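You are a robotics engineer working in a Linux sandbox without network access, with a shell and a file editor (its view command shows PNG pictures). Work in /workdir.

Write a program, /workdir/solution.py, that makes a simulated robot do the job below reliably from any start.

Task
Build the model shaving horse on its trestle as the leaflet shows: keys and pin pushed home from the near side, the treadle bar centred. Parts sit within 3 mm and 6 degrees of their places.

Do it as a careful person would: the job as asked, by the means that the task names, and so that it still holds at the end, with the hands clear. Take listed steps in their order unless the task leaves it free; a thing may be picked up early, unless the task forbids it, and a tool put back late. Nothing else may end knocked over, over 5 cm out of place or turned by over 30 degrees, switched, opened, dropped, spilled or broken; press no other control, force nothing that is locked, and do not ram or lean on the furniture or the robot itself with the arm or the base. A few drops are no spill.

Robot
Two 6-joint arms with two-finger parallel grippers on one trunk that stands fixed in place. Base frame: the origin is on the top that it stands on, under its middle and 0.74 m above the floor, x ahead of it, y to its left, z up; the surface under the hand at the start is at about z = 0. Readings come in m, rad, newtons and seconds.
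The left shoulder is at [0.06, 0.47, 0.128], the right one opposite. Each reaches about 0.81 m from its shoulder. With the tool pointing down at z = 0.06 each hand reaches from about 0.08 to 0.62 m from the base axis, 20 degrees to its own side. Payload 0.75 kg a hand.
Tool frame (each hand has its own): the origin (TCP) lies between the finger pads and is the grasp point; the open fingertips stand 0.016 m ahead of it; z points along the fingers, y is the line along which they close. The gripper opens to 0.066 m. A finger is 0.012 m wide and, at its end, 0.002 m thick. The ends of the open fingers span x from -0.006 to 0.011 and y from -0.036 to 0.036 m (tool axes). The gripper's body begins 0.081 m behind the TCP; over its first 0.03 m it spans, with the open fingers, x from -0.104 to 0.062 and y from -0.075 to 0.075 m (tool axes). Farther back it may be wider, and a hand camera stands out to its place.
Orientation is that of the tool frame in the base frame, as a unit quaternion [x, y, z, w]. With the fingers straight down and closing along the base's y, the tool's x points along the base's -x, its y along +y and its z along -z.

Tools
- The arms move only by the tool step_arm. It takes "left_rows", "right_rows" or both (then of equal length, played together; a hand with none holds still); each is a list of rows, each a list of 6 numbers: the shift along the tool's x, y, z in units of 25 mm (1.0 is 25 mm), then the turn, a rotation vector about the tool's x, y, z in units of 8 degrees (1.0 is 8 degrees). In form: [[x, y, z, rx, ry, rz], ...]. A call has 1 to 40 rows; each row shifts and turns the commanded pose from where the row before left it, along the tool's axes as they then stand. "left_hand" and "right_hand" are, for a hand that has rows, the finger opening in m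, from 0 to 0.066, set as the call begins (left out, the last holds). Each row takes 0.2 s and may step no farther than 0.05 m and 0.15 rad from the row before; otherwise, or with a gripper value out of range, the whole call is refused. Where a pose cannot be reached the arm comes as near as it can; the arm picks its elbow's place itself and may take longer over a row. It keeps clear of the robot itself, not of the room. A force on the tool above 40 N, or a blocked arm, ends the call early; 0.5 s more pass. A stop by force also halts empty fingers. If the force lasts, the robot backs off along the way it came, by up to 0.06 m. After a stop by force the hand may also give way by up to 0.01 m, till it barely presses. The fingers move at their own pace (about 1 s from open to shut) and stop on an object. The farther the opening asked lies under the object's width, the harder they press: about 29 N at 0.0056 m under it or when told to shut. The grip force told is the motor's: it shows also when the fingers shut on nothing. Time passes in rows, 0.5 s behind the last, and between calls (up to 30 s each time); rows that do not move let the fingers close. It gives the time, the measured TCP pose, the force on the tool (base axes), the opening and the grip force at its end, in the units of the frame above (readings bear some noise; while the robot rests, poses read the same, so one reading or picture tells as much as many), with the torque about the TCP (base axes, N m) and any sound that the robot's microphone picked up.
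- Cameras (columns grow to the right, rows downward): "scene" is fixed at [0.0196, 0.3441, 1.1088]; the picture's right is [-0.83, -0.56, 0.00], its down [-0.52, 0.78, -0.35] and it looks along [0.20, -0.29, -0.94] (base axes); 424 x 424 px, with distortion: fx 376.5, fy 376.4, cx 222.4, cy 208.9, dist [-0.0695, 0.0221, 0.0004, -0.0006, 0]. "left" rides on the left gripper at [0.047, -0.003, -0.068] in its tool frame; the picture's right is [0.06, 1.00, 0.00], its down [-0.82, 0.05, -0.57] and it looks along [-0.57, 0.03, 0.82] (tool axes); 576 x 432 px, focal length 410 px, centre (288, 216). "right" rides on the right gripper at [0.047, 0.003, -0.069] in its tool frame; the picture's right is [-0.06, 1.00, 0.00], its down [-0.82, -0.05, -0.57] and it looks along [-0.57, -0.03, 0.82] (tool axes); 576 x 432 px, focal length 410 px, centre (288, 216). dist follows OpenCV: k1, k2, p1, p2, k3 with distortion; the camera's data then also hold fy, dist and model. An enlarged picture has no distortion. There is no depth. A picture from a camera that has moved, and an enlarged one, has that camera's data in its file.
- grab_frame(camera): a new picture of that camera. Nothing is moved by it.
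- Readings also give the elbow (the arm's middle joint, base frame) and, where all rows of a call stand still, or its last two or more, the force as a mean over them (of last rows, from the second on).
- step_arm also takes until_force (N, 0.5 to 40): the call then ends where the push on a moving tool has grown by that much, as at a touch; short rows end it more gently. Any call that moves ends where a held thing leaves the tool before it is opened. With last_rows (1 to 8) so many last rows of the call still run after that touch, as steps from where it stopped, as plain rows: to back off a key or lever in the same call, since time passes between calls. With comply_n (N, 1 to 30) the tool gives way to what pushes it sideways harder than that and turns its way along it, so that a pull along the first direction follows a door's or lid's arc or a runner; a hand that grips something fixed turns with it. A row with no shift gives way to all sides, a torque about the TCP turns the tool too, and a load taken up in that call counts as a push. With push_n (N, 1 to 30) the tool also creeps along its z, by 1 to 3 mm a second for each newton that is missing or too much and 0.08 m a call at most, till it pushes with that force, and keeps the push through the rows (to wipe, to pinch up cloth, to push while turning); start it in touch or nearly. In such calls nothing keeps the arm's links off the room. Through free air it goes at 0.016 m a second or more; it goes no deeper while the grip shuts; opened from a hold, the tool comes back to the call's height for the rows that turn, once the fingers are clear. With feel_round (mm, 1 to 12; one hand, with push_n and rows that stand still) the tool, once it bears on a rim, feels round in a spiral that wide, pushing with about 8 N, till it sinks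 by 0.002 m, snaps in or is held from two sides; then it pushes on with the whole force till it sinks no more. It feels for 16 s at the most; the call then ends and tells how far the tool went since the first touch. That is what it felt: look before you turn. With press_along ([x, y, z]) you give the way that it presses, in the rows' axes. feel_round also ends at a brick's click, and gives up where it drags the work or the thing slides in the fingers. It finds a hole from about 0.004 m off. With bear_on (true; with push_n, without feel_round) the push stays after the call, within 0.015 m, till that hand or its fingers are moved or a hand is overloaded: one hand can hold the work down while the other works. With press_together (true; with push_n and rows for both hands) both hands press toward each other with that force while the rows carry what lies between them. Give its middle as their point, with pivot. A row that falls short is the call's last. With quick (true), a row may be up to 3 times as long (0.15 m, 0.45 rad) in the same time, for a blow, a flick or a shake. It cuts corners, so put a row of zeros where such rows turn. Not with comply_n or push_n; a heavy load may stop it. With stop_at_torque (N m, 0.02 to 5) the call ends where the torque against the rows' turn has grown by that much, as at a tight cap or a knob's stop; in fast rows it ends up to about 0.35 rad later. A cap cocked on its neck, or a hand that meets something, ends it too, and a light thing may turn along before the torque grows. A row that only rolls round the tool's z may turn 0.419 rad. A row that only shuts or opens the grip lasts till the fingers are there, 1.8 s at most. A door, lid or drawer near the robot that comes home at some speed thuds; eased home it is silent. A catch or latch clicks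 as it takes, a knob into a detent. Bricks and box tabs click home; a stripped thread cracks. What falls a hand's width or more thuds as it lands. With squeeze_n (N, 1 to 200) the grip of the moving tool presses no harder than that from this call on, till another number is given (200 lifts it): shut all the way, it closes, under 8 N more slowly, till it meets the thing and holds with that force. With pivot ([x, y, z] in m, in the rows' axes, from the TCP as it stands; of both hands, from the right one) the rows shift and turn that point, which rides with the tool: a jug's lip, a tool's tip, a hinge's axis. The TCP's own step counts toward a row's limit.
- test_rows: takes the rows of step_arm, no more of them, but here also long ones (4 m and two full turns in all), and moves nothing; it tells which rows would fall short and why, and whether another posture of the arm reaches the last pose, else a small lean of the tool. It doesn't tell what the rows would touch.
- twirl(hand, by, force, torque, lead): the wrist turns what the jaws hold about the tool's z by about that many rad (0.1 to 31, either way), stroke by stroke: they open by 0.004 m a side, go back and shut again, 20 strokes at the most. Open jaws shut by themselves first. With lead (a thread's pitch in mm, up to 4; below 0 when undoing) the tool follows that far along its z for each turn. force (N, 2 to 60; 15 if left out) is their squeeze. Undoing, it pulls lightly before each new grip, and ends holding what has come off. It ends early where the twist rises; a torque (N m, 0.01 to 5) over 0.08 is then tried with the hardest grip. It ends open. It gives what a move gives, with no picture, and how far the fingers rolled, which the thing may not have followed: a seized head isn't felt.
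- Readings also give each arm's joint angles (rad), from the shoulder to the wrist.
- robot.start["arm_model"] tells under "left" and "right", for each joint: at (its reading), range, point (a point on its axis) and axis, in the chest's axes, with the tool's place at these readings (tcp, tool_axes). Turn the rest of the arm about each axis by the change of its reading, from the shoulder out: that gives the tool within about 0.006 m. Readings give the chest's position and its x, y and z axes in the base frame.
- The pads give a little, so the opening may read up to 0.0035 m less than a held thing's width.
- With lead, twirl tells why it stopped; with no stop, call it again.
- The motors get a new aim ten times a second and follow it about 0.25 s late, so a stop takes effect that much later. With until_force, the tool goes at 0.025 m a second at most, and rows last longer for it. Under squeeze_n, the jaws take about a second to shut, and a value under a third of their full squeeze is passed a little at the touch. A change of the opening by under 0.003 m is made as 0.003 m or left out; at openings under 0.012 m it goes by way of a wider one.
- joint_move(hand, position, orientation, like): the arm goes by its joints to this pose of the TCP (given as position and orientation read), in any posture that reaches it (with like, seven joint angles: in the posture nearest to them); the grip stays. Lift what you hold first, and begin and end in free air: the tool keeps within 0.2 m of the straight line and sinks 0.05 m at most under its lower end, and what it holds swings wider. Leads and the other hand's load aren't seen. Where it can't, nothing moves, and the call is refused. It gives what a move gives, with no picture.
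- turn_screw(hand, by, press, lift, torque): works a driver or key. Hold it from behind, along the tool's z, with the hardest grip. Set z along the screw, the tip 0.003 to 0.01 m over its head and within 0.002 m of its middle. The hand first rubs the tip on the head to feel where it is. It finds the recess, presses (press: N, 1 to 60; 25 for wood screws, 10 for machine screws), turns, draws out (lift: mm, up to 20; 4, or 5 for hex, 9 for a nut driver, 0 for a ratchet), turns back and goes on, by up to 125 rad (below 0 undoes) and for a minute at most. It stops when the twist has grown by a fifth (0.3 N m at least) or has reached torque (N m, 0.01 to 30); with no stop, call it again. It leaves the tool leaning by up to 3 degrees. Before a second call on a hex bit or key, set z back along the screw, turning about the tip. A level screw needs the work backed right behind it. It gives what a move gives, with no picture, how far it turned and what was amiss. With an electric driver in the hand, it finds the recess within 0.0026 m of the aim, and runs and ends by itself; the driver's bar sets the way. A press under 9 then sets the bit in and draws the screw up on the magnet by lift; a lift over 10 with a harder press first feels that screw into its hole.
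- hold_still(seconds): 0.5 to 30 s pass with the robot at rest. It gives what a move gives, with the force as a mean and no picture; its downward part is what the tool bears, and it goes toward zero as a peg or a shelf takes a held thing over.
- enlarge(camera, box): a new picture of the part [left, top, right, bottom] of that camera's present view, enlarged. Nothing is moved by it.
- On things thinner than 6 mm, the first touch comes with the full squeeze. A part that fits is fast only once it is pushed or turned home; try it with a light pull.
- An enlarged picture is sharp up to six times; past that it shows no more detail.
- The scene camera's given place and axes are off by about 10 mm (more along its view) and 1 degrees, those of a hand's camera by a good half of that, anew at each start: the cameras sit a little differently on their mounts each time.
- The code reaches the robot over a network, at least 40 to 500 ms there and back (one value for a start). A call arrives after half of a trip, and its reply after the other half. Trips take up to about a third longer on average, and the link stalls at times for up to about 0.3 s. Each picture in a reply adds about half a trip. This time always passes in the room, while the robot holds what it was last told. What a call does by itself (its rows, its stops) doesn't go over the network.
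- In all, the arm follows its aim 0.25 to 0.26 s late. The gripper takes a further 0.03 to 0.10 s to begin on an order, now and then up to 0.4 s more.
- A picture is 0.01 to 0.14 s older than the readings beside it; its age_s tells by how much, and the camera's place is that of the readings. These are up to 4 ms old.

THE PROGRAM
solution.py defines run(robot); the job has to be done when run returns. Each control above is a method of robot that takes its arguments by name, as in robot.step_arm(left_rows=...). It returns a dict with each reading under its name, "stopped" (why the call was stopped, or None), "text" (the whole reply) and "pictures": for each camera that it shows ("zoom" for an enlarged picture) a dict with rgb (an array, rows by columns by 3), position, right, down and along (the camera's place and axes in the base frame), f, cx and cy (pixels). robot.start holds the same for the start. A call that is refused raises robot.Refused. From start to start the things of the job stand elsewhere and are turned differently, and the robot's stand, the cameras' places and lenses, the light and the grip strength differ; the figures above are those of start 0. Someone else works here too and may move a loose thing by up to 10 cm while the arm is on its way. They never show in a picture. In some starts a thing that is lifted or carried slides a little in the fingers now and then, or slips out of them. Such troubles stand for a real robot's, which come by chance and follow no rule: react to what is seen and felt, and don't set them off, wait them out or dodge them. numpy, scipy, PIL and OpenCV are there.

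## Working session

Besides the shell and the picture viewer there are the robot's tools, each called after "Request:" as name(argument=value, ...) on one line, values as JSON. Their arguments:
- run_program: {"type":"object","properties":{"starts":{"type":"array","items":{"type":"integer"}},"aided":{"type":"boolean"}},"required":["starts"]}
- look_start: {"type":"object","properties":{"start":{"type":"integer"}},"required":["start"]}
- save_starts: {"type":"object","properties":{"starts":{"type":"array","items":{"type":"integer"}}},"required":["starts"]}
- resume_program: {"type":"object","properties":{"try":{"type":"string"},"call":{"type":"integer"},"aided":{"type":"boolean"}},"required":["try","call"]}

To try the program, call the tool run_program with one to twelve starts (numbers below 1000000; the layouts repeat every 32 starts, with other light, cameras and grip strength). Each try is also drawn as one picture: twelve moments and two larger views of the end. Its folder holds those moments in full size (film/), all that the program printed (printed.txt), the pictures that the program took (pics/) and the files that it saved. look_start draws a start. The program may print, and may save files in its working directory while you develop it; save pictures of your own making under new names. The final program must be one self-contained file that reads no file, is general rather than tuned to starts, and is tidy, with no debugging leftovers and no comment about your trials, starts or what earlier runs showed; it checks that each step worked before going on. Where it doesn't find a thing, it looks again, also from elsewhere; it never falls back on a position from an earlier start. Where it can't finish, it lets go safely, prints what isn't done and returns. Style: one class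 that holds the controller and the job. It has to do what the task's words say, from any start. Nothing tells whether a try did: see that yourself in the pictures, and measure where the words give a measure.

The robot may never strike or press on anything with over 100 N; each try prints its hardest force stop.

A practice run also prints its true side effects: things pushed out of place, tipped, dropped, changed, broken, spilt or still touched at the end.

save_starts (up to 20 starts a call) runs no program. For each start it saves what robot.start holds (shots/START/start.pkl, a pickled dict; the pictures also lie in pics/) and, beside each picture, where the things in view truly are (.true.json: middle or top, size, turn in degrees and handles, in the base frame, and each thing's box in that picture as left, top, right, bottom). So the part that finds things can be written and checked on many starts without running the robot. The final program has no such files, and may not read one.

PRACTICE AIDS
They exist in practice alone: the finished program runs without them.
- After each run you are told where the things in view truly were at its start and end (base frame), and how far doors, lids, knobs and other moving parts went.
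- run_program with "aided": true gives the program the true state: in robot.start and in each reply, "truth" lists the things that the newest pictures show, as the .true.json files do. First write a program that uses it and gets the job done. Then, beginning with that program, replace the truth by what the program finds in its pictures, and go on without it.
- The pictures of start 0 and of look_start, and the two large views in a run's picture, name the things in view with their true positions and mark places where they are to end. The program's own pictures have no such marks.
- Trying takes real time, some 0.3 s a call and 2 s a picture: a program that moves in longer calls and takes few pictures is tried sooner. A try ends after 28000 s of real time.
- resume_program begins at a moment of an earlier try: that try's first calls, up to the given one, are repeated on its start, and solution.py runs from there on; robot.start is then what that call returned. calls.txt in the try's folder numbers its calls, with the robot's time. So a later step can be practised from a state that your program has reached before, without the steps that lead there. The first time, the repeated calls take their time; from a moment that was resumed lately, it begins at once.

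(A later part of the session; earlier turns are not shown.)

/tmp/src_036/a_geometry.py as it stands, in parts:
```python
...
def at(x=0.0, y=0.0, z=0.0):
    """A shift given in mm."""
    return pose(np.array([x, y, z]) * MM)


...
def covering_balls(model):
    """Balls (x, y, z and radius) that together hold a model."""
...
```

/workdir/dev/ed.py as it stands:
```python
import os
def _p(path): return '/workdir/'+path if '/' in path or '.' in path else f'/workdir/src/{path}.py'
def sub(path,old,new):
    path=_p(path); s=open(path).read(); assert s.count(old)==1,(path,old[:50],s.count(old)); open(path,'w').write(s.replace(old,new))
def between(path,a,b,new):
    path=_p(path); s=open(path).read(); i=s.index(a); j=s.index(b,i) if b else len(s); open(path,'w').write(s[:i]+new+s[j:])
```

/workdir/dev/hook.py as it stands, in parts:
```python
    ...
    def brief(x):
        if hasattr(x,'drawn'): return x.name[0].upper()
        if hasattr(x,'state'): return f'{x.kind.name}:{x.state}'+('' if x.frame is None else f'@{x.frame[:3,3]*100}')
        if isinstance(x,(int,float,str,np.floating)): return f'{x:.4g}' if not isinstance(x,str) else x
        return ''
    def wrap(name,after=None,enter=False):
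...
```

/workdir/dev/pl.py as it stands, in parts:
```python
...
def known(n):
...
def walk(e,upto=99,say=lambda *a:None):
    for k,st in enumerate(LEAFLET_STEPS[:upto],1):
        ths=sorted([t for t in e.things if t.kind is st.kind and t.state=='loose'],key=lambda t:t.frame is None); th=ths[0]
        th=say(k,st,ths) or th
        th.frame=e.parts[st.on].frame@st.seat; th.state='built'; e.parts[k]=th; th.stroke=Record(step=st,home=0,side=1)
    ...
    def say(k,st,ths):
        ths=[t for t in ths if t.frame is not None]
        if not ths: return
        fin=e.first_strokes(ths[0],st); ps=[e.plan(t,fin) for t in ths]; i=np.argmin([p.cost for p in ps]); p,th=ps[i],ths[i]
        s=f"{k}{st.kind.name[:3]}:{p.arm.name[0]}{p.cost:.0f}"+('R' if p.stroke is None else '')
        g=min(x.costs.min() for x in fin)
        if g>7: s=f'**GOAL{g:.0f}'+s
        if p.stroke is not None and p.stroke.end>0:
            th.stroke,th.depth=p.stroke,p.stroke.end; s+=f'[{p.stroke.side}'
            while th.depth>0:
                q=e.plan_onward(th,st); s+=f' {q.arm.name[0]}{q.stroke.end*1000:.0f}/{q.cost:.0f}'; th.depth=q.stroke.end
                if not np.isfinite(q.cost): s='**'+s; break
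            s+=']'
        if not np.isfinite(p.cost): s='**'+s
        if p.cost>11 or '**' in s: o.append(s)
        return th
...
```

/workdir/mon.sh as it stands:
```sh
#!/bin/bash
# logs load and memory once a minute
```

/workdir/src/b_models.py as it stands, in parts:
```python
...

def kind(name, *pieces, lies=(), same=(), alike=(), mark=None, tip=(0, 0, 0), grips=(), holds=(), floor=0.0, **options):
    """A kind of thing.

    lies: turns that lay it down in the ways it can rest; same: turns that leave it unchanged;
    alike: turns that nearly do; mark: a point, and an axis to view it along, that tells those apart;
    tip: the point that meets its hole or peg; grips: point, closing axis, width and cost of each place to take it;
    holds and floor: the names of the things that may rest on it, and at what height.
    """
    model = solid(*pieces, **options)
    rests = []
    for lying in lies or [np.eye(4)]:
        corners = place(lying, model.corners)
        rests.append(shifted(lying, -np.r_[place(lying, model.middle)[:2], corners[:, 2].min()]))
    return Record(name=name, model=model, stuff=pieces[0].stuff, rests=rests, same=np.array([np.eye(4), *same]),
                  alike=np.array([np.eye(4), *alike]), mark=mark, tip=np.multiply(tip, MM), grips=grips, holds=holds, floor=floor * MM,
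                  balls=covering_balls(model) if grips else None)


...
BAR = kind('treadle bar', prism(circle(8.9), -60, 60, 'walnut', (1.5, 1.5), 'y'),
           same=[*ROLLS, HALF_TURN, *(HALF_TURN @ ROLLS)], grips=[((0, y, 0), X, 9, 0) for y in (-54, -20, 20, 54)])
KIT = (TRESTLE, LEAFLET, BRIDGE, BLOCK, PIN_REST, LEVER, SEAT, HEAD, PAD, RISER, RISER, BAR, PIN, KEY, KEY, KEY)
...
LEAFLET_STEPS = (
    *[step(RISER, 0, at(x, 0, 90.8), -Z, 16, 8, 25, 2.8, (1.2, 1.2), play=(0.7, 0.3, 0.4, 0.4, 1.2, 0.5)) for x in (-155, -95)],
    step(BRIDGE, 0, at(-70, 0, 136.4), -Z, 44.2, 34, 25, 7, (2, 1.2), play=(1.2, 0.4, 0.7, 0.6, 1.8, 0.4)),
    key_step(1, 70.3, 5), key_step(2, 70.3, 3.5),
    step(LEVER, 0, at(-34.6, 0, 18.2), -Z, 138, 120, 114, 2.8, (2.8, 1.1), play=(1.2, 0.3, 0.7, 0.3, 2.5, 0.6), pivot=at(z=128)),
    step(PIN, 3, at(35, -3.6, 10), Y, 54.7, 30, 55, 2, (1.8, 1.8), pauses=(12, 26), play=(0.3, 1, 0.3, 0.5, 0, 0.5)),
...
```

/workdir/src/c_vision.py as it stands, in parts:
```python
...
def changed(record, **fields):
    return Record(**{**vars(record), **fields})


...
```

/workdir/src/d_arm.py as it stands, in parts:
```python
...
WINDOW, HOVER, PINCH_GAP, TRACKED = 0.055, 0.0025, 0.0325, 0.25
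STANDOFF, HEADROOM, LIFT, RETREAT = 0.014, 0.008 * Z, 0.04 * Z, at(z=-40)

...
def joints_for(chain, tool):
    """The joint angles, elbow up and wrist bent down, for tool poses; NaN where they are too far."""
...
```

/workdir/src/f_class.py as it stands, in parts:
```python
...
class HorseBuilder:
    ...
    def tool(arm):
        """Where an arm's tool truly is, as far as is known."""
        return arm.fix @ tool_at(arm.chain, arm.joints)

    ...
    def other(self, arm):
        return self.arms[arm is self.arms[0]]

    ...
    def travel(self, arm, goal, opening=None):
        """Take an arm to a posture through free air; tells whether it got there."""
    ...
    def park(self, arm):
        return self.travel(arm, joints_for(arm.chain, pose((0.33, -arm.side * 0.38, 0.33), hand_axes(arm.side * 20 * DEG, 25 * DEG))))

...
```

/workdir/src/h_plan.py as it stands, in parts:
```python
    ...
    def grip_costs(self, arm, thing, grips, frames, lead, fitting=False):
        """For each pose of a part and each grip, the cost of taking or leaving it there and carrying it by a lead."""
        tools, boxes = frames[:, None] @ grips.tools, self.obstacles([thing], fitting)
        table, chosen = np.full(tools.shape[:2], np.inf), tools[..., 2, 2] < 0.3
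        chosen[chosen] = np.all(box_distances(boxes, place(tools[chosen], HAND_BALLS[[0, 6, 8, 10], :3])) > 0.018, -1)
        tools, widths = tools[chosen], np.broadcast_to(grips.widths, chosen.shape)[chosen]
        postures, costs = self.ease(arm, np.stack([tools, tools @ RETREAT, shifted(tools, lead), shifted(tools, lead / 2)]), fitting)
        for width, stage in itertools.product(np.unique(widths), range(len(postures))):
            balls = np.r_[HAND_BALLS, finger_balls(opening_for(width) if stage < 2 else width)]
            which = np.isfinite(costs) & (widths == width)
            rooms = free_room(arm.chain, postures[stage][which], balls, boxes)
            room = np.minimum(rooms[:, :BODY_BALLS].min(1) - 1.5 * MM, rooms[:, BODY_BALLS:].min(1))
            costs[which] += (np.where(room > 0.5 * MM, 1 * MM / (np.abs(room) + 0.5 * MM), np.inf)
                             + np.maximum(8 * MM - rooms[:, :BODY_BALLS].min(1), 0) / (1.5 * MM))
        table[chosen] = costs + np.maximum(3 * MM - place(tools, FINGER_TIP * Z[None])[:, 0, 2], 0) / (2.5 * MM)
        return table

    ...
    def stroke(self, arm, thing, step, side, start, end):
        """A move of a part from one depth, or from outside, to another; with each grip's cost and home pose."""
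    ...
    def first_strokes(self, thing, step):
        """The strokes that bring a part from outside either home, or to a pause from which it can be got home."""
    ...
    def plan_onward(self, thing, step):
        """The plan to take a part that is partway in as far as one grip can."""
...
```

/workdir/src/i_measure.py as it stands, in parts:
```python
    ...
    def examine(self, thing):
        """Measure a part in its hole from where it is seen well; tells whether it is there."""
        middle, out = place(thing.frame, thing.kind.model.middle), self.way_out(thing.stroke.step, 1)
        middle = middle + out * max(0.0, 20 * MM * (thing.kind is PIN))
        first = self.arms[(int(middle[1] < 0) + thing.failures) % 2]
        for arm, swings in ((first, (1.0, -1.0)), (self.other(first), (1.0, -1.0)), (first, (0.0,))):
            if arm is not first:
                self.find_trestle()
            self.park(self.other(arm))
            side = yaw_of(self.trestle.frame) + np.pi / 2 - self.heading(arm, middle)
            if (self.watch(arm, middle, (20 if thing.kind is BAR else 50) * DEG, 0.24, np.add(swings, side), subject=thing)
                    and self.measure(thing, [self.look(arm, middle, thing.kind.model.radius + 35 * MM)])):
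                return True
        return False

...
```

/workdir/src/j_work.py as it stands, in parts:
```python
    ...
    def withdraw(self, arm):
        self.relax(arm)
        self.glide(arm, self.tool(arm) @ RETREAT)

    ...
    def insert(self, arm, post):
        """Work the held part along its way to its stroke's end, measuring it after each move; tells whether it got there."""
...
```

```bash
cd /workdir && grep -n "RETREAT" src/*.py dev/hook.py | cut -c1-220; python3 - <<'E'
import sys; sys.path.insert(0,'dev')
from ed import *
sub('b_models',"grips=(), holds=(), floor=0.0, **options):","grips=(), retreat=40, holds=(), floor=0.0,\n         **options):")
sub('b_models',"""width and cost of each place to take it;
    holds and floor""","""width and cost of each place to take it;
    retreat: from how far back a hand comes for it; holds and floor""")
sub('b_models',"balls=covering_balls(model) if grips else None)","retreat=at(z=-retreat), balls=covering_balls(model) if grips else None)")
sub('b_models',"for y in (-54, -20, 20, 54)])","for y in (-54, -20, 20, 54)], retreat=26)")
sub('d_arm',"STANDOFF, HEADROOM, LIFT, RETREAT = 0.014, 0.008 * Z, 0.04 * Z, at(z=-40)","STANDOFF, HEADROOM, LIFT = 0.014, 0.008 * Z, 0.04 * Z")
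sub('h_plan',"tools @ RETREAT,","tools @ thing.kind.retreat,")
sub('j_work',"""        self.park(self.other(arm))
        if not (self.travel(arm, joints_for(arm.chain, anchor.frame @ tool @ RETREAT), opening)""","""        self.park(self.other(arm))
        arm.retreat = thing.kind.retreat
        if not (self.travel(arm, joints_for(arm.chain, anchor.frame @ tool @ arm.retreat), opening)""")
sub('j_work',"self.tool(arm) @ RETREAT)","self.tool(arm) @ arm.retreat)")
E
grep -n "RETREAT" src/*.py; cat src/i_measure.py; OMP_NUM_THREADS=1 timeout 500 python3 dev/pl.py 27 26 25
```

```text
src/d_arm.py:20:STANDOFF, HEADROOM, LIFT, RETREAT = 0.014, 0.008 * Z, 0.04 * Z, at(z=-40)
src/h_plan.py:25:        postures, costs = self.ease(arm, np.stack([tools, tools @ RETREAT, shifted(tools, lead), shifted(tools, lead / 2)]), fitting)
src/i_measure.py:181:        postures = np.r_[joints_for(worker.chain, np.r_[tools, tools[-1:] @ RETREAT]), worker.joints[None]]
src/j_work.py:31:        if not (self.travel(arm, joints_for(arm.chain, anchor.frame @ tool @ RETREAT), opening) and self.sight(arm, thing)):
src/j_work.py:75:        self.glide(arm, self.tool(arm) @ RETREAT)
src/i_measure.py:181:        postures = np.r_[joints_for(worker.chain, np.r_[tools, tools[-1:] @ RETREAT]), worker.joints[None]]

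    # ------------------------------------------------------------ measuring hands, parts and the model against each other

    @staticmethod
    def unsure(view, scale=1.0):
        """A view whose camera may be off by as much as its arm may."""
        return changed(view, freedoms=[freedom(view.tool[:3, 3], 3 * MM * view.doubt * scale, 1 * DEG * view.doubt * scale)])

    @staticmethod
    def adopt(view):
        """Fix an arm by how far its camera was found to be off."""
        view.arm.fix, view.arm.doubt = moved(view.fix, *view.freedoms), TRACKED

    def grip_freedom(self, arm, slide, tilt):
        """How a held part may be off: slid and turned between the pads, and tilted against them."""
        tool = self.tool(arm)
        return freedom(tool[:3, 3], MM * np.array([2 * slide, 0.6 * tilt, 2 * slide]), DEG * np.array([tilt, 2.5 * slide, tilt]),
                       tool[:3, :3])

    def locate(self, thing, view, frame):
        """Fit a resting part near a pose to a view; the result also holds the fitted view, and tells if the part is there."""
        model, view = thing.kind.model, self.unsure(view)
        level = min(np.abs(frame[2, :3] - rest[2, :3]).max() for rest in thing.kind.rests) < 0.06 or len(thing.kind.same) > 2
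        rest = resting_freedom(model, frame, 3 * MM, 3 * DEG, 0.5 * MM, (0.5 if level else 3) * DEG)
        result = best_fit([view], [body(model, frame, rest)], self.solids([thing]))
        fitted = changed(view, frame=moved(view.frame, *view.freedoms))
        colour = agreement([(fitted, self.signs([fitted], thing)[0])], model, result.frames[0])
        return changed(result, view=view, colour=colour, there=result.share > 0.4 and colour > 0.25 - 6 * max(result.share - 0.6, 0))

    def fit_grip(self, arm, view):
        """How a part lies in a hand by that hand's own view, and by which share it is matched better than it was."""
        others, best = self.solids([arm.load]), None

        def held(slide, tilt):
            return [body(arm.load.kind.model, view.tool @ arm.grip, self.grip_freedom(arm, slide, tilt))]

        for slide, count in ((1, 2), (4, 6)):
            result = best_fit([view], held(slide, 0.8), others, count=count)
            best = result if best is None or result.merit > 1.05 * best.merit else best
            if best.share >= arm.grip_share:
                break
        arm.grip_share = min(0.9 * best.share, 0.7)
        return inverse(view.tool) @ best.frames[0], best.share - fit([view], held(0.05, 0.05), others, spread=0.9).share

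    def assembly(self, scale):
        """Bodies for the trestle, which may have moved, and the parts that are built, each at its seat and with its play."""
        frame = self.trestle.frame
        bodies = {0: body(TRESTLE.model, frame, resting_freedom(TRESTLE.model, frame, 1 * MM * scale, 0.3 * DEG * scale))}
        for number, step in enumerate(LEAFLET_STEPS, 1):
            if self.in_place(number):
                part, parent = self.parts[number], bodies[step.on]
                frame = parent.frame @ step.seat @ step.kind.same[part.stroke.home]
                last = parent.frame @ inverse(self.parts[step.on].frame) @ part.frame
                play = freedom((frame @ step.pivot)[:3, 3], step.play[:3], step.play[3:], parent.frame[:3, :3])
                play.amounts = np.clip(np.linalg.pinv(play.basis) @ twist_between(frame @ step.pivot, last @ step.pivot), -3, 3)
                bodies[number] = body(step.kind.model, frame, *parent.freedoms, play)
        return list(bodies.values())

    @staticmethod
    def fit_cameras(views, bodies, others):
        """Fit the cameras of views, one after the other, to what is built; gives the views that recognise it."""
        known = []
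        for view in views:
            if best_fit([*known, view], bodies, others, freedoms_of([view, *bodies])).hits[-1].sum() > 25:
                known.append(view)
        return known

    def fit_load(self, arm, views, bodies):
        """Fit the part that an arm holds, as it lay in the hand or as it may have slipped, along with all else.

        The result also tells the least share of the part that any view bears out.
        """
        thing, own, results = arm.load, views[0], []
        slipped, gain = self.fit_grip(arm, own)
        views = [changed(view, creep=view.blockers[HANDS.index(arm.name)][1] @ inverse(own.tool)) for view in views]
        free, others = freedoms_of([*views, *bodies]), self.solids([*self.built, thing])
        start = np.concatenate([each.amounts for each in free])
        for scale, count in ((0.6 if thing.depth > thing.stroke.step.gate - 10 * MM else 0.3, 4), (2, 8)):
            for grip in [arm.grip, slipped][:1 + (gain > 0.1)]:
                slip = self.grip_freedom(arm, scale, scale)
                load = body(thing.kind.model, own.tool @ grip, *own.freedoms, slip, held=True)
                set_amounts(free, start)
                best_fit(views, [*bodies, load], others, load.freedoms, count)
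                result = fit(views, [*bodies, load], others, [*free, slip])
                results.append(changed(result, least=np.min((result.hits[:, -1] + 8) / (result.totals[:, -1] + 8)),
                                       merit=result.merit * (1 - 0.02 * scale)))
            best = max(results, key=lambda result: result.merit)
            if best.least > 0.58:
                break
        set_amounts(free, best.amounts)
        return best

    def measure(self, thing, views):
        """Fit the arms, what is built and a part that is held or in its hole to views; tells whether all was recognised.

        If the part is held, the first view is from the hand that holds it.
        """
        arm, bodies = views[0].arm, self.assembly(max(view.doubt for view in views))
        views, others, held = [self.unsure(view) for view in views], self.solids(self.built), int(arm.load is thing)
        views = views[:held] + self.fit_cameras(views[held:], bodies, others)
        if len(views) == held:
            return False
        result = self.fit_load(arm, views, bodies) if held else fit(views, bodies, others)
        if result.share < 0.4 or (held and (result.least < 0.3 or result.shares[-1] < 0.4)):
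            return False
        for view in views:
            self.adopt(view)
        for each, frame in zip(self.built, result.frames):
            each.frame = frame
        if held:
            arm.grip = inverse(moved(views[0].tool, *views[0].freedoms)) @ result.frames[-1]
            thing.frame = self.tool(arm) @ arm.grip
            return True
        return self.find_depth(thing, [changed(view, frame=moved(view.frame, *view.freedoms)) for view in views])

    def find_depth(self, thing, views):
        """Slide a part along its hole, to where views show it; tells whether they do."""
        step, model, others, results = thing.stroke.step, thing.kind.model, self.solids([thing]), []
        play, hole = np.maximum(2 * step.play, np.r_[step.way ** 2 * 5 * MM, 0, 0, 0]), place(self.on_way(thing.stroke, 0), model.middle)
        if sum(len(visible_edges(view, model, thing.frame, others).points) for view in views) < 25:
            return False
        for depth in [thing.depth, *np.arange(0, step.borne + 10 * MM, 14 * MM)]:
            loose = freedom(hole, play[:3], play[3:], self.parts[step.on].frame[:3, :3])
            views = [changed(view, freedoms=[lens_freedom(view, 0.2 * MM, 0.05 * DEG)]) for view in views]
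            results.append(best_fit(views, [body(model, self.on_way(thing.stroke, depth, 0.0), loose)], others, count=2))
            results[-1].depth = self.depth_of(thing.stroke, results[-1].frames[0])
        best = max(results, key=lambda each: each.merit - min(abs(each.depth - thing.depth) / (4 * MM), 3) - 9 * (each.depth < -6 * MM))
        if best.share < 0.45 or best.hits.sum() < 10:
            return False
        thing.frame, thing.depth = best.frames[0], best.depth
        return True

    def both_views(self, arm, focus):
        """The view from the hand at work, and a close one from the hand that looks on."""
        return [self.look(arm), self.look(self.other(arm), focus, WINDOW)]

    def measure_load(self, arm, post, twice):
        """Measure a held part, if wished or needed from both stands of the arm that looks on; tells whether all was recognised."""
        onlooker, arm.doubt = self.other(arm), max(arm.doubt, 0.7 * twice)
        views = self.both_views(arm, post.focus)
        if not twice and self.measure(arm.load, views):
            return True
        post.stands.reverse()
        if self.travel(onlooker, post.stands[0]):
            views.append(self.look(onlooker, post.focus, WINDOW))
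        return any(self.measure(arm.load, chosen) for chosen in (views, views[::2], views[:2]) if len(chosen) > 1)

    def examine(self, thing):
        """Measure a part in its hole from where it is seen well; tells whether it is there."""
        middle, out = place(thing.frame, thing.kind.model.middle), self.way_out(thing.stroke.step, 1)
        middle = middle + out * max(0.0, 20 * MM * (thing.kind is PIN))
        first = self.arms[(int(middle[1] < 0) + thing.failures) % 2]
        for arm, swings in ((first, (1.0, -1.0)), (self.other(first), (1.0, -1.0)), (first, (0.0,))):
            if arm is not first:
                self.find_trestle()
            self.park(self.other(arm))
            side = yaw_of(self.trestle.frame) + np.pi / 2 - self.heading(arm, middle)
            if (self.watch(arm, middle, (20 if thing.kind is BAR else 50) * DEG, 0.24, np.add(swings, side), subject=thing)
                    and self.measure(thing, [self.look(arm, middle, thing.kind.model.radius + 35 * MM)])):
                return True
        return False

    def insight(self, view, thing, frame, focus):
        """How much a view tells of a part at a pose with regard to what is built, as information on a twist at the focus."""
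        scene = [(thing.kind.model, frame), *[(each.kind.model, each.frame) for each in self.built]]
        others, sums = self.solids([thing, *self.built]), np.zeros((2, 6, 6)) + np.eye(6) / (5 * MM) ** 2
        for k, (model, frame) in enumerate(scene):
            edges = visible_edges(view, model, frame, [*scene[:k], *scene[k + 1:], *others], 12)
            rows = np.einsum('ni,nij->nj', edges.across, pixel_rates(view, edges.points, freedom(focus, 1, 20)))
            sums[min(k, 1)] += rows.T @ (rows * (edges.weight * edges.say)[:, None]) / 2
        sight = focus - view.frame[:3, 3]
        bias = block_diag(np.outer(sight, sight) * 0.015 ** 2, -skew(unit(sight)) @ skew(unit(sight)) * (0.35 * MM) ** 2)
        return inverse(inverse(sums).sum(0) + bias + np.eye(6) * (0.1 * MM) ** 2)

    def look_on(self, worker, thing, focus, poses):
        """Choose two stands from which the free arm's camera best shows a held part meet its place, and go to one.

        They keep clear of the part's poses. Gives the point watched and the stands, or None.
        """
        arm, tools = self.other(worker), poses @ inverse(worker.grip)
        postures = np.r_[joints_for(worker.chain, np.r_[tools, tools[-1:] @ RETREAT]), worker.joints[None]]
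        centres, radii = self.balls(worker, postures[np.isfinite(postures).all(1)])
        grid = np.array(list(itertools.product(np.arange(0, 360, 15) * DEG, np.array([3, 12, 24, 38, 55]) * DEG,
                                               (0.17, 0.23, 0.31, 0.42), np.arange(-150, 181, 30) * DEG)))
        numbers, cameras, stands = self.viewpoints(arm, focus, grid, (centres.reshape(-1, 3), np.tile(radii, len(centres))), GLANCES)
        costs = (2 * grid[numbers, 2] + 0.02 / joint_room(stands) - 2 * np.sum(cameras[:, :3, 2] * unit(focus - cameras[:, :3, 3]), 1)
                 + thing.failures * self.random.uniform(0, 0.3, len(numbers)))
        order = np.argsort(costs)
        order = order[np.unique(numbers[order] // 48, return_index=True)[1]]
        lens, gains = lens_of(self.robot.start['pictures'][arm.name]), np.zeros((2, len(order), 6, 6))
        for (stage, frame), (slot, k) in itertools.product(enumerate(poses[1:]), enumerate(order)):
            view = Record(frame=cameras[k], balls=arm_balls(worker.chain, postures[1 + stage], HAND_BALLS),
                          blockers=[(fingers(worker.gap, 7), tools[1 + stage]), (fingers(WIDE_OPEN), cameras[k] @ inverse(arm.mount))], **lens)
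            view.focal = grid[numbers[k], 2] * lens['centre'][1] / WINDOW
            view.centre = 2 * view.centre - project(view, focus)[0]
            gains[stage, slot] = self.insight(view, thing, frame, focus)
        costs, stands = costs[order], stands[order]
        both = gains[:, :, None] + gains[:, None] + np.eye(6) / (3 * MM) ** 2
        costs = (np.tensordot([0.7, 0.3], np.log(np.trace(inverse(both), axis1=-2, axis2=-1)), 1) + (costs + costs[:, None]) / 2
                 + 0.03 * np.abs(stands - stands[:, None]).sum(2))
        for _ in range(4 * bool(len(order))):
            first, second = np.unravel_index(costs.argmin(), costs.shape)
            if self.travel(arm, stands[first], WIDE_OPEN):
                return Record(focus=focus, stands=list(stands[[first, second]]))
            costs[first] = costs[:, first] = np.inf
        return None
27 2ris:l19R **GOAL128tre:r17R 14s
26  26s
25 **11sea:linf 12s
```

```bash
cd /workdir && cat dev/hook.py; cat mk.sh lg ins
```

```text
"""Dev harness: logs, saves overlays and checkpoints around the real solution code."""
import sys,os,io,glob,time,pickle,traceback
import numpy as np
def error(s,t,truth,G):
    d=truth['things'] if isinstance(truth,dict) else truth
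    T=[x for x in d if x['name']=='model trestle']
    if not T: return None
    a=np.radians(T[0]['yaw']); R=np.array([[np.cos(a),np.sin(a),0],[-np.sin(a),np.cos(a),0],[0,0,1]]); c=np.array(T[0]['centre'])*[1,1,0]
    est=G['place'](G['inverse'](s.trestle.frame)@t.frame,t.kind.model.middle)
    if abs((G['yaw_of'](s.trestle.frame)-a+np.pi)%(2*np.pi)-np.pi)>1.5: R=R*np.array([[-1],[-1],[1]])
    e=min((est-R@(np.array(x['centre'])-c) for x in d if t.kind.name.split()[-1] in x['name']),key=np.linalg.norm,default=None)
    return None if e is None else e*1000
def versus(s,t,truth,G):
    e=error(s,t,truth,G); return '' if e is None else f' ERR {e}'
def install(G,opts):
    B=G['HorseBuilder']; cv2=G['cv2']; MM=.001; DEG=np.pi/180
    np.set_printoptions(precision=1,suppress=True,linewidth=200)
    S=type('S',(),dict(n=opts.get('n0',0),t0=time.time(),depth=0,log=None,truth=[],k=0,last=None,views=0))
    def P(*a):
        if S.log is None: S.log=open('log.txt','w')
        print(f'[{S.n} {time.time()-S.t0:.0f}s]'+' '*S.depth,*a,file=S.log); S.log.flush()
    class Spy:
        def __init__(s,r): s._r=r; s.start=r.start; s.Refused=r.Refused
        def __getattr__(s,n):
            def f(**k):
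                if time.time()-S.t0>opts.get('tmax',2400) or os.path.exists('/tmp/kill'): raise KeyboardInterrupt
                try: r=getattr(s._r,n)(**k); S.n+=1
                except s.Refused as e: S.n+=1; P('REFUSED',n,str(e)[:200]); raise
                if r.get('truth'): S.truth=r['truth']
                if r.get('stopped'): P('STOP',r['stopped'])
                for l in r.get('text','').split('\n'):
                    if any(w in l for w in('reach','leant','sound','heard','microphone')): P('TEXT',l[:220])
                return r
            return f
    def overlay(view,items,others=()):
        im=view.rgb.copy()
        for i,(m,f) in enumerate(items):
            e=G['visible_edges'](view,m,f,[x for j,x in enumerate(items) if j!=i]+list(others),pitch=3)
            q=np.round(e.pixels).astype(int); im[q[:,1],q[:,0]]=(0,255,255) if i==len(items)-1 else (255,0,255)
        return im
    bf=G['best_fit']
    def best_fit(views,bodies,others=(),*a,**k):
        r=bf(views,bodies,others,*a,**k); S.last=r; S.args=(views,bodies,others); return r
    G['best_fit']=best_fit
    def shot(name):
        r=S.last; views,bodies,others=S.args; os.makedirs('ov',exist_ok=True); S.k+=1
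        ims=[overlay(G['changed'](v,frame=G['moved'](v.frame,*v.freedoms)),[(b.model,v.creep@f if b.held else f) for b,f in zip(bodies,r.frames)],others) for v in views]
        h=max(i.shape[0] for i in ims); ims=[np.pad(i,((0,h-i.shape[0]),(0,0),(0,0))) for i in ims]
        cv2.imwrite(f'ov/{S.k:03d}_{name}.jpg',np.concatenate(ims,1)[...,::-1],[1,92]); return f'#{S.k}'
    me=G['mouth_excess']
    def mouth(view,face):
        r=me(view,face); P(f'MOUTH {r/MM:.2f} eye {view.frame[:3,3]} face {face[:3,3]}',shot('mouth'))
        pickle.dump(dict(rgb=view.rgb,frame=view.frame,focal=view.focal,centre=view.centre,size=view.size,face=face,truth=S.truth),open(f'mouth{S.n}.pkl','wb')); return r
    G['mouth_excess']=mouth
    ft=G['fit']
    def fit(views,bodies,others=(),*a,**k):
        r=ft(views,bodies,others,*a,**k); S.lastfit=(r,(views,bodies,others)); return r
    G['fit']=fit
    def fshot(s,t,vs):
        o=s.solids([t]); b=[G['body'](t.kind.model,t.frame,G['freedom'](t.frame[:3,3],1e-5,1e-5))]; r=ft(vs,b,o,spread=0.9)
        S.last=r; S.args=(vs,b,o); return shot('dep')+f' sh {r.share:.2f} hits {r.hits[:,0].round()}'
    def mshot(s,r,p,t,vs):
        if t.state!='held' and r: return None
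        S.last,S.args=S.lastfit; L=S.last
        return f'{shot("all")} sh {L.share:.2f}/{L.shares[-1]:.2f} hits {L.hits[:,-1].round()}{L.hits[:,:-1].sum(1).round()} arm {tw(p[vs[0].arm.name][0],s.tool(vs[0].arm))}'+(f' grip {tw(p[vs[0].arm.name][1],vs[0].arm.grip)} creep {np.linalg.norm(G["twist_between"](vs[0].tool,S.args[0][-1].creep@vs[0].tool)[:3])/MM:.1f}' if vs[0].arm.load else '')
    def tw(a,b): t=G['twist_between'](a,b); return f'{t[:3]/MM}{t[3:]/DEG}'
    def brief(x):
        if hasattr(x,'drawn'): return x.name[0].upper()
        if hasattr(x,'state'): return f'{x.kind.name}:{x.state}'+('' if x.frame is None else f'@{x.frame[:3,3]*100}')
        if isinstance(x,(int,float,str,np.floating)): return f'{x:.4g}' if not isinstance(x,str) else x
        return ''
    def wrap(name,after=None,enter=False):
        f=getattr(B,name)
        def g(self,*a,**k):
            if enter: P('>',name,*[b for b in map(brief,a) if b])
            pre={x.name:(self.tool(x),getattr(x,'grip',None)) for x in self.arms}
            S.depth+=enter; t=time.time()
            try: r=f(self,*a,**k)
            finally: S.depth-=enter
            m=after(self,r,pre,*a) if after else ''
            if m is not None: P('<' if enter else '-',name,r if isinstance(r,(bool,np.bool_)) else '',m,f'({time.time()-t:.0f}s)' if time.time()-t>6 else '')
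            return r
        setattr(B,name,g)
    for n in('explore','search','inspect','pick','put_down','insert','release','build'): wrap(n,enter=True)
    wrap('check',lambda s,r,p,t,*a:f'{brief(t)} depth {t.depth/MM:.1f}')
    for n in('pinch','examine'): wrap(n,enter=True)
    wrap('find_trestle',lambda s,r,p:f'{shot("tre")} sh {S.last.share:.2f} {s.trestle.frame[:2,3]*100} {G["yaw_of"](s.trestle.frame)/DEG:.1f}')
    wrap('squeeze',lambda s,r,p,a:f'gap {a.gap/MM:.1f}')
    wrap('find_depth',lambda s,r,p,t,vs:f'{fshot(s,t,vs)} depth {t.depth/MM:.1f}')
    wrap('find',lambda s,r,p,t,v:brief(t))
    wrap('travel',lambda s,r,p,a,*x:None if r else brief(a))
    wrap('watch',lambda s,r,p,a,*x:None if r else brief(a))
    wrap('look_on',lambda s,r,p,a,t,f,ps:'NONE' if r is None else f'eyes '+' '.join(str(((G["tool_at"](s.other(a).chain,q)@s.other(a).mount)[:3,3]-f)*100) for q in r.stands))
    wrap('learn_arms',lambda s,r,p,*a:f'{s.trestle.frame[:2,3]*100} {G["yaw_of"](s.trestle.frame)/DEG:.1f}')
    wrap('find_walls',lambda s,r,p,*a:f'{s.walls*100}')
    wrap('locate',lambda s,r,p,t,v,f:f'{shot("loc")} sh {r.share:.2f} col {r.colour:.2f} m {r.merit:.0f} d {tw(f,r.frames[0])} arm {tw(v.tool,G["moved"](v.tool,*r.view.freedoms))}')
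    wrap('fit_grip',lambda s,r,p,a,v,*x:None if r[1]<0.1 and S.last.share>.5 else f'sh {S.last.share:.2f} gain {r[1]:.2f} gap {a.gap*1000:.1f} {tw(a.grip,r[0])}'+shot("grip"))
    wrap('measure',mshot)
    wrap('glide',lambda s,r,p,a,t,*x:f'{brief(a)} by {(t[:3,3]-p[a.name][0][:3,3])/MM} left {tw(s.tool(a),t)}')
    wrap('wiggle',lambda s,r,p,a,t,*x:f'{brief(a)} r {x[1]/MM:.1f} left {tw(s.tool(a),t)}')
    wrap('approach',lambda s,r,p,a,t,*x:f'{brief(a)} left {tw(s.tool(a),t)}')
    def prog(s,r,p,t):
        w=s.on_way(t.stroke,r[0]); K=s.trestle.frame[:3,:3].T
        return f'depth {r[0]/MM:.1f} off {K@(G["place"](t.frame,t.kind.tip)-G["place"](w,t.kind.tip))/MM} ang {K@G["twist_between"](w,t.frame)[3:]/DEG}{versus(s,t,S.truth,G)}'
    wrap('progress',prog)
    def plan(s,r,p,t,*a):
        if not np.isfinite(r.cost): return brief(t)+' NONE'
        T=t.frame@r.grip.tools[0]
        return f'{brief(t)} {brief(r.arm)} cost {r.cost:.1f} at {r.grip.tools[0][:3,3]/MM} z {T[:3,2]} w {r.grip.widths[0]/MM:.0f} '+(f'side {r.stroke.side} end {r.stroke.end/MM:.0f}' if r.stroke else 'relay')
    wrap('plan',plan); wrap('plan_onward',plan)
    fo=B.follow; S.moves=[]
    def follow(self,arm,postures,*a,**k):
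        j0=arm.joints; r=fo(self,arm,postures,*a,**k)
        S.moves.append(dict(n=S.n,arm=arm.name,by=sys._getframe(1).f_code.co_name,j0=j0,j=arm.joints,aim=arm.aim,way=arm.way,cmd=arm.aim-self.lag(arm,arm.aim),slack=arm.slack,load=arm.load.kind.name if arm.load else '',depth=getattr(arm.load,'depth',0),stop=not r,path=np.array(postures)[-6:]))
        return r
    B.follow=follow
    kinds={k.name:k for k in G['KIT']}
    class Pk(pickle.Pickler):
        def persistent_id(s,o):
            if isinstance(o,G['Record']) and hasattr(o,'rests'): return o.name
    class Un(pickle.Unpickler):
        def persistent_load(s,n): return kinds[n]
    def dump(name):
        f=getattr(B,name)
        def g(self,*a):
            strip=lambda x: G['changed'](x,tone=None) if hasattr(x,'tone') else [strip(y) for y in x] if isinstance(x,list) else x
            os.makedirs('cor',exist_ok=True)
            Pk(open(f'cor/{S.n:04d}_{name}.pkl','wb')).dump(({k:v for k,v in vars(self).items() if k!='robot'},[strip(x) for x in a],S.truth))
            return f(self,*a)
        setattr(B,name,g)
    if opts.get('cor'): dump('measure'); dump('locate')
    fl=B.find_leaflet
    def find_leaflet(self,views):
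        self.robot.hold_still(seconds=0.5); d={k:v for k,v in vars(self).items() if k!='robot'}
        Pk(open('views.pkl','wb')).dump((d,[G['changed'](v,tone=None) for v in views],S.truth)); return fl(self,views)
    B.find_leaflet=find_leaflet
    adv=B.advance
    def advance(self,number):
        step=G['LEAFLET_STEPS'][number-1]
        S.n0=S.n; self.robot.hold_still(seconds=0.5)
        if S.truth: pickle.dump(S.truth,open(f'truth{S.n}.pkl','wb'))
        Pk(open(f'state{S.n}.pkl','wb')).dump({k:v for k,v in vars(self).items() if k!='robot'}); P('=== checkpoint',S.n,step.kind.name)
        if os.path.exists('/tmp/stop') or number>opts.get('upto',99) or sum(t.failures for t in self.things)>opts.get('fails',5): raise KeyboardInterrupt
        return adv(self,number)
    B.advance=advance
    def run(robot):
        spy=Spy(robot); os.environ['OMP_NUM_THREADS']='1'; cv2.setNumThreads(1)
        try:
            if opts.get('state'):
                e=B.__new__(B); vars(e).update(Un(open(opts['state'],'rb')).load()); e.robot=spy
                pics=Un(open(os.path.dirname(opts['state'])+'/start.pkl','rb')).load(); spy.start=pics
                pickle.dump(pics,open('start.pkl','wb'))
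                B.explore=lambda s:True
                for t in e.things: t.pinches=getattr(t,'pinches',0)
                for a in e.arms: a.troubles=getattr(a,'troubles',[])
                if 'built' in vars(e):
                    old=vars(e).pop('built'); e.trestle.state='built'; e.parts=old+[None]*(13-len(old))
                    for t in old[1:]: t.stroke=G['Record'](side=1,home=0,end=0.0); t.depth=0.0
                for t,st in zip(e.parts[1:],G['LEAFLET_STEPS']):
                    if t is not None and getattr(t,'stroke',None): t.stroke.step=st
            else:
                pickle.dump(robot.start,open('start.pkl','wb')); e=B(spy)
            if 'main' in opts: opts['main'](e,P,S)
            else: e.run()
        except KeyboardInterrupt: P('stopped')
        except Exception: P(traceback.format_exc()); print('CRASH')
        P('END'); pickle.dump(S.moves,open('moves.pkl','wb'))
    G['run']=run; G['Un']=Un; S.G=G
#!/bin/bash
# mk.sh            -> final solution.py;  mk.sh "opts" -> dev build with hooks
cd /workdir; cat src/*.py > solution.py
if [ $# -gt 0 ]; then printf '\nimport sys; sys.path.insert(0,"/workdir/dev"); import hook; hook.install(globals(),dict(%s))\n' "$1" >> solution.py; fi
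timeout 100 python3 -c "exec(open('solution.py').read())"
#!/bin/bash
# lg run from to [pattern]
awk -v a=$2 -v b=$3 '{n=substr($1,2)+0; if(n>=a&&n<=b)print}' /workdir/runs/$1*/log.txt | grep -E "${4:-.}" | sed -E 's/^\[([0-9]+) [0-9]+s\] */\1 /; s/ True//; s/ +/ /g; s/\[ /[/g; s/ \]/]/g; s/- //; s/progress //; s/measure/A/; s/hits //' | cut -c1-${W:-130}
#!/usr/bin/env python3
"""ins RUNPREFIX [part] [maxrounds]: one line per insertion: depth(lateral off | vision error)"""
import sys,glob,re,numpy as np
part=sys.argv[2] if len(sys.argv)>2 else ''; mx=int(sys.argv[3]) if len(sys.argv)>3 else 14
for f in sorted(glob.glob(f'/workdir/runs/{sys.argv[1]}*/log.txt')):
    cur=None; name=''
    for l in open(f):
        m=re.match(r'\[(\d+) (\d+)s\] *(.*)',l)
        if not m: continue
        n,t,s=int(m[1]),int(m[2]),m[3]
        if s.startswith('=== checkpoint'): name=s.split(None,3)[3]
        if s.startswith('> insert'): cur=[]; n0=n; arm=s[-1]
        elif s.startswith('< insert') and cur is not None:
            if part in name: print(f.split('/')[-2][9:],name,arm,n0,f'+{n-n0}',s.split()[2],' '.join(cur if len(cur)<=mx else cur[:mx//2]+[f'..{len(cur)-mx}..']+cur[-mx//2:]))
            cur=None
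        elif cur is not None:
            if 'progress' in s:
                v=[np.array(x.split(),float) for x in re.findall(r'\[([^]]*)\]',s)]; d=float(s.split('depth')[1].split()[0])
                ax=[0,2] if name in('key','pin','treadle bar') else [0,1]
                cur.append(f'{d:.0f}({np.linalg.norm(v[0]):.1f}'+(f'|{np.linalg.norm(v[2][ax]):.1f})' if len(v)>2 else ')'))
            elif 'wiggle' in s: cur.append('W')
            elif 'STOP' in s: cur.append('STOP')
```

```bash
cd /workdir && python3 - <<'E'
import sys; sys.path.insert(0,'dev')
from ed import *
sub('i_measure',"tools[-1:] @ RETREAT","tools[-1:] @ thing.kind.retreat")
E
cat > /tmp/b2.py <<'E'
import sys; sys.path.insert(0,'/workdir/dev')
from pl import *
for n in map(int,sys.argv[1:]):
  e=known(n); walk(e,7); st=LEAFLET_STEPS[7]; t=[x for x in e.things if x.kind is BAR][0]
  for s in e.first_strokes(t,st):
    if not np.isfinite(s.costs.min()): continue
    o=f'{n} {s.arm.name} side {s.side} end {s.end} {s.costs.min():.1f}:'
    t.stroke=changed(s,home=0); t.depth=s.end
    while t.depth>0:
        q=e.plan_onward(t,st); o+=f' {q.arm.name[0]}{q.stroke.end*1000:.0f}/{q.cost:.0f}'; t.depth=q.stroke.end
    print(o,flush=True)
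E
OMP_NUM_THREADS=1 timeout 500 python3 /tmp/b2.py 27 24 30
```

```text
27 left side -1 end 0.041 11.5: l31/6 l20/5 l10/6 l0/4
24 left side 1 end 0.041 7.3: l0/4
24 left side -1 end 0.0 3.1:
24 left side -1 end 0.041 3.1: l0/1
24 right side -1 end 0.041 7.5: l0/1
30 left side 1 end 0.041 8.8: r31/2 r20/3 l0/2
30 right side 1 end 0.041 6.3: r31/2 r20/3 l0/2
30 left side -1 end 0.0 3.6:
30 left side -1 end 0.041 4.9: l0/2
```

```bash
cd /workdir && python3 - <<'E'
s=open('dev/hook.py').read()
s=s.replace("for n in('pinch','examine'): wrap(n,enter=True)","for n in('pinch','examine','drag'): wrap(n,enter=True)\n    wrap('plan_drag',lambda s,r,p,t:f'{brief(r.arm)} cost {r.cost:.1f} shift {r.shift*100} at {(t.frame@r.tool)[:3,3]*100} z {(t.frame@r.tool)[:3,2]}')")
open('dev/hook.py','w').write(s)
E
./mk.sh "tmax=3300,fails=7" && rm -f /tmp/stop /tmp/kill; pgrep -f mon.sh
```

```text
9684
```

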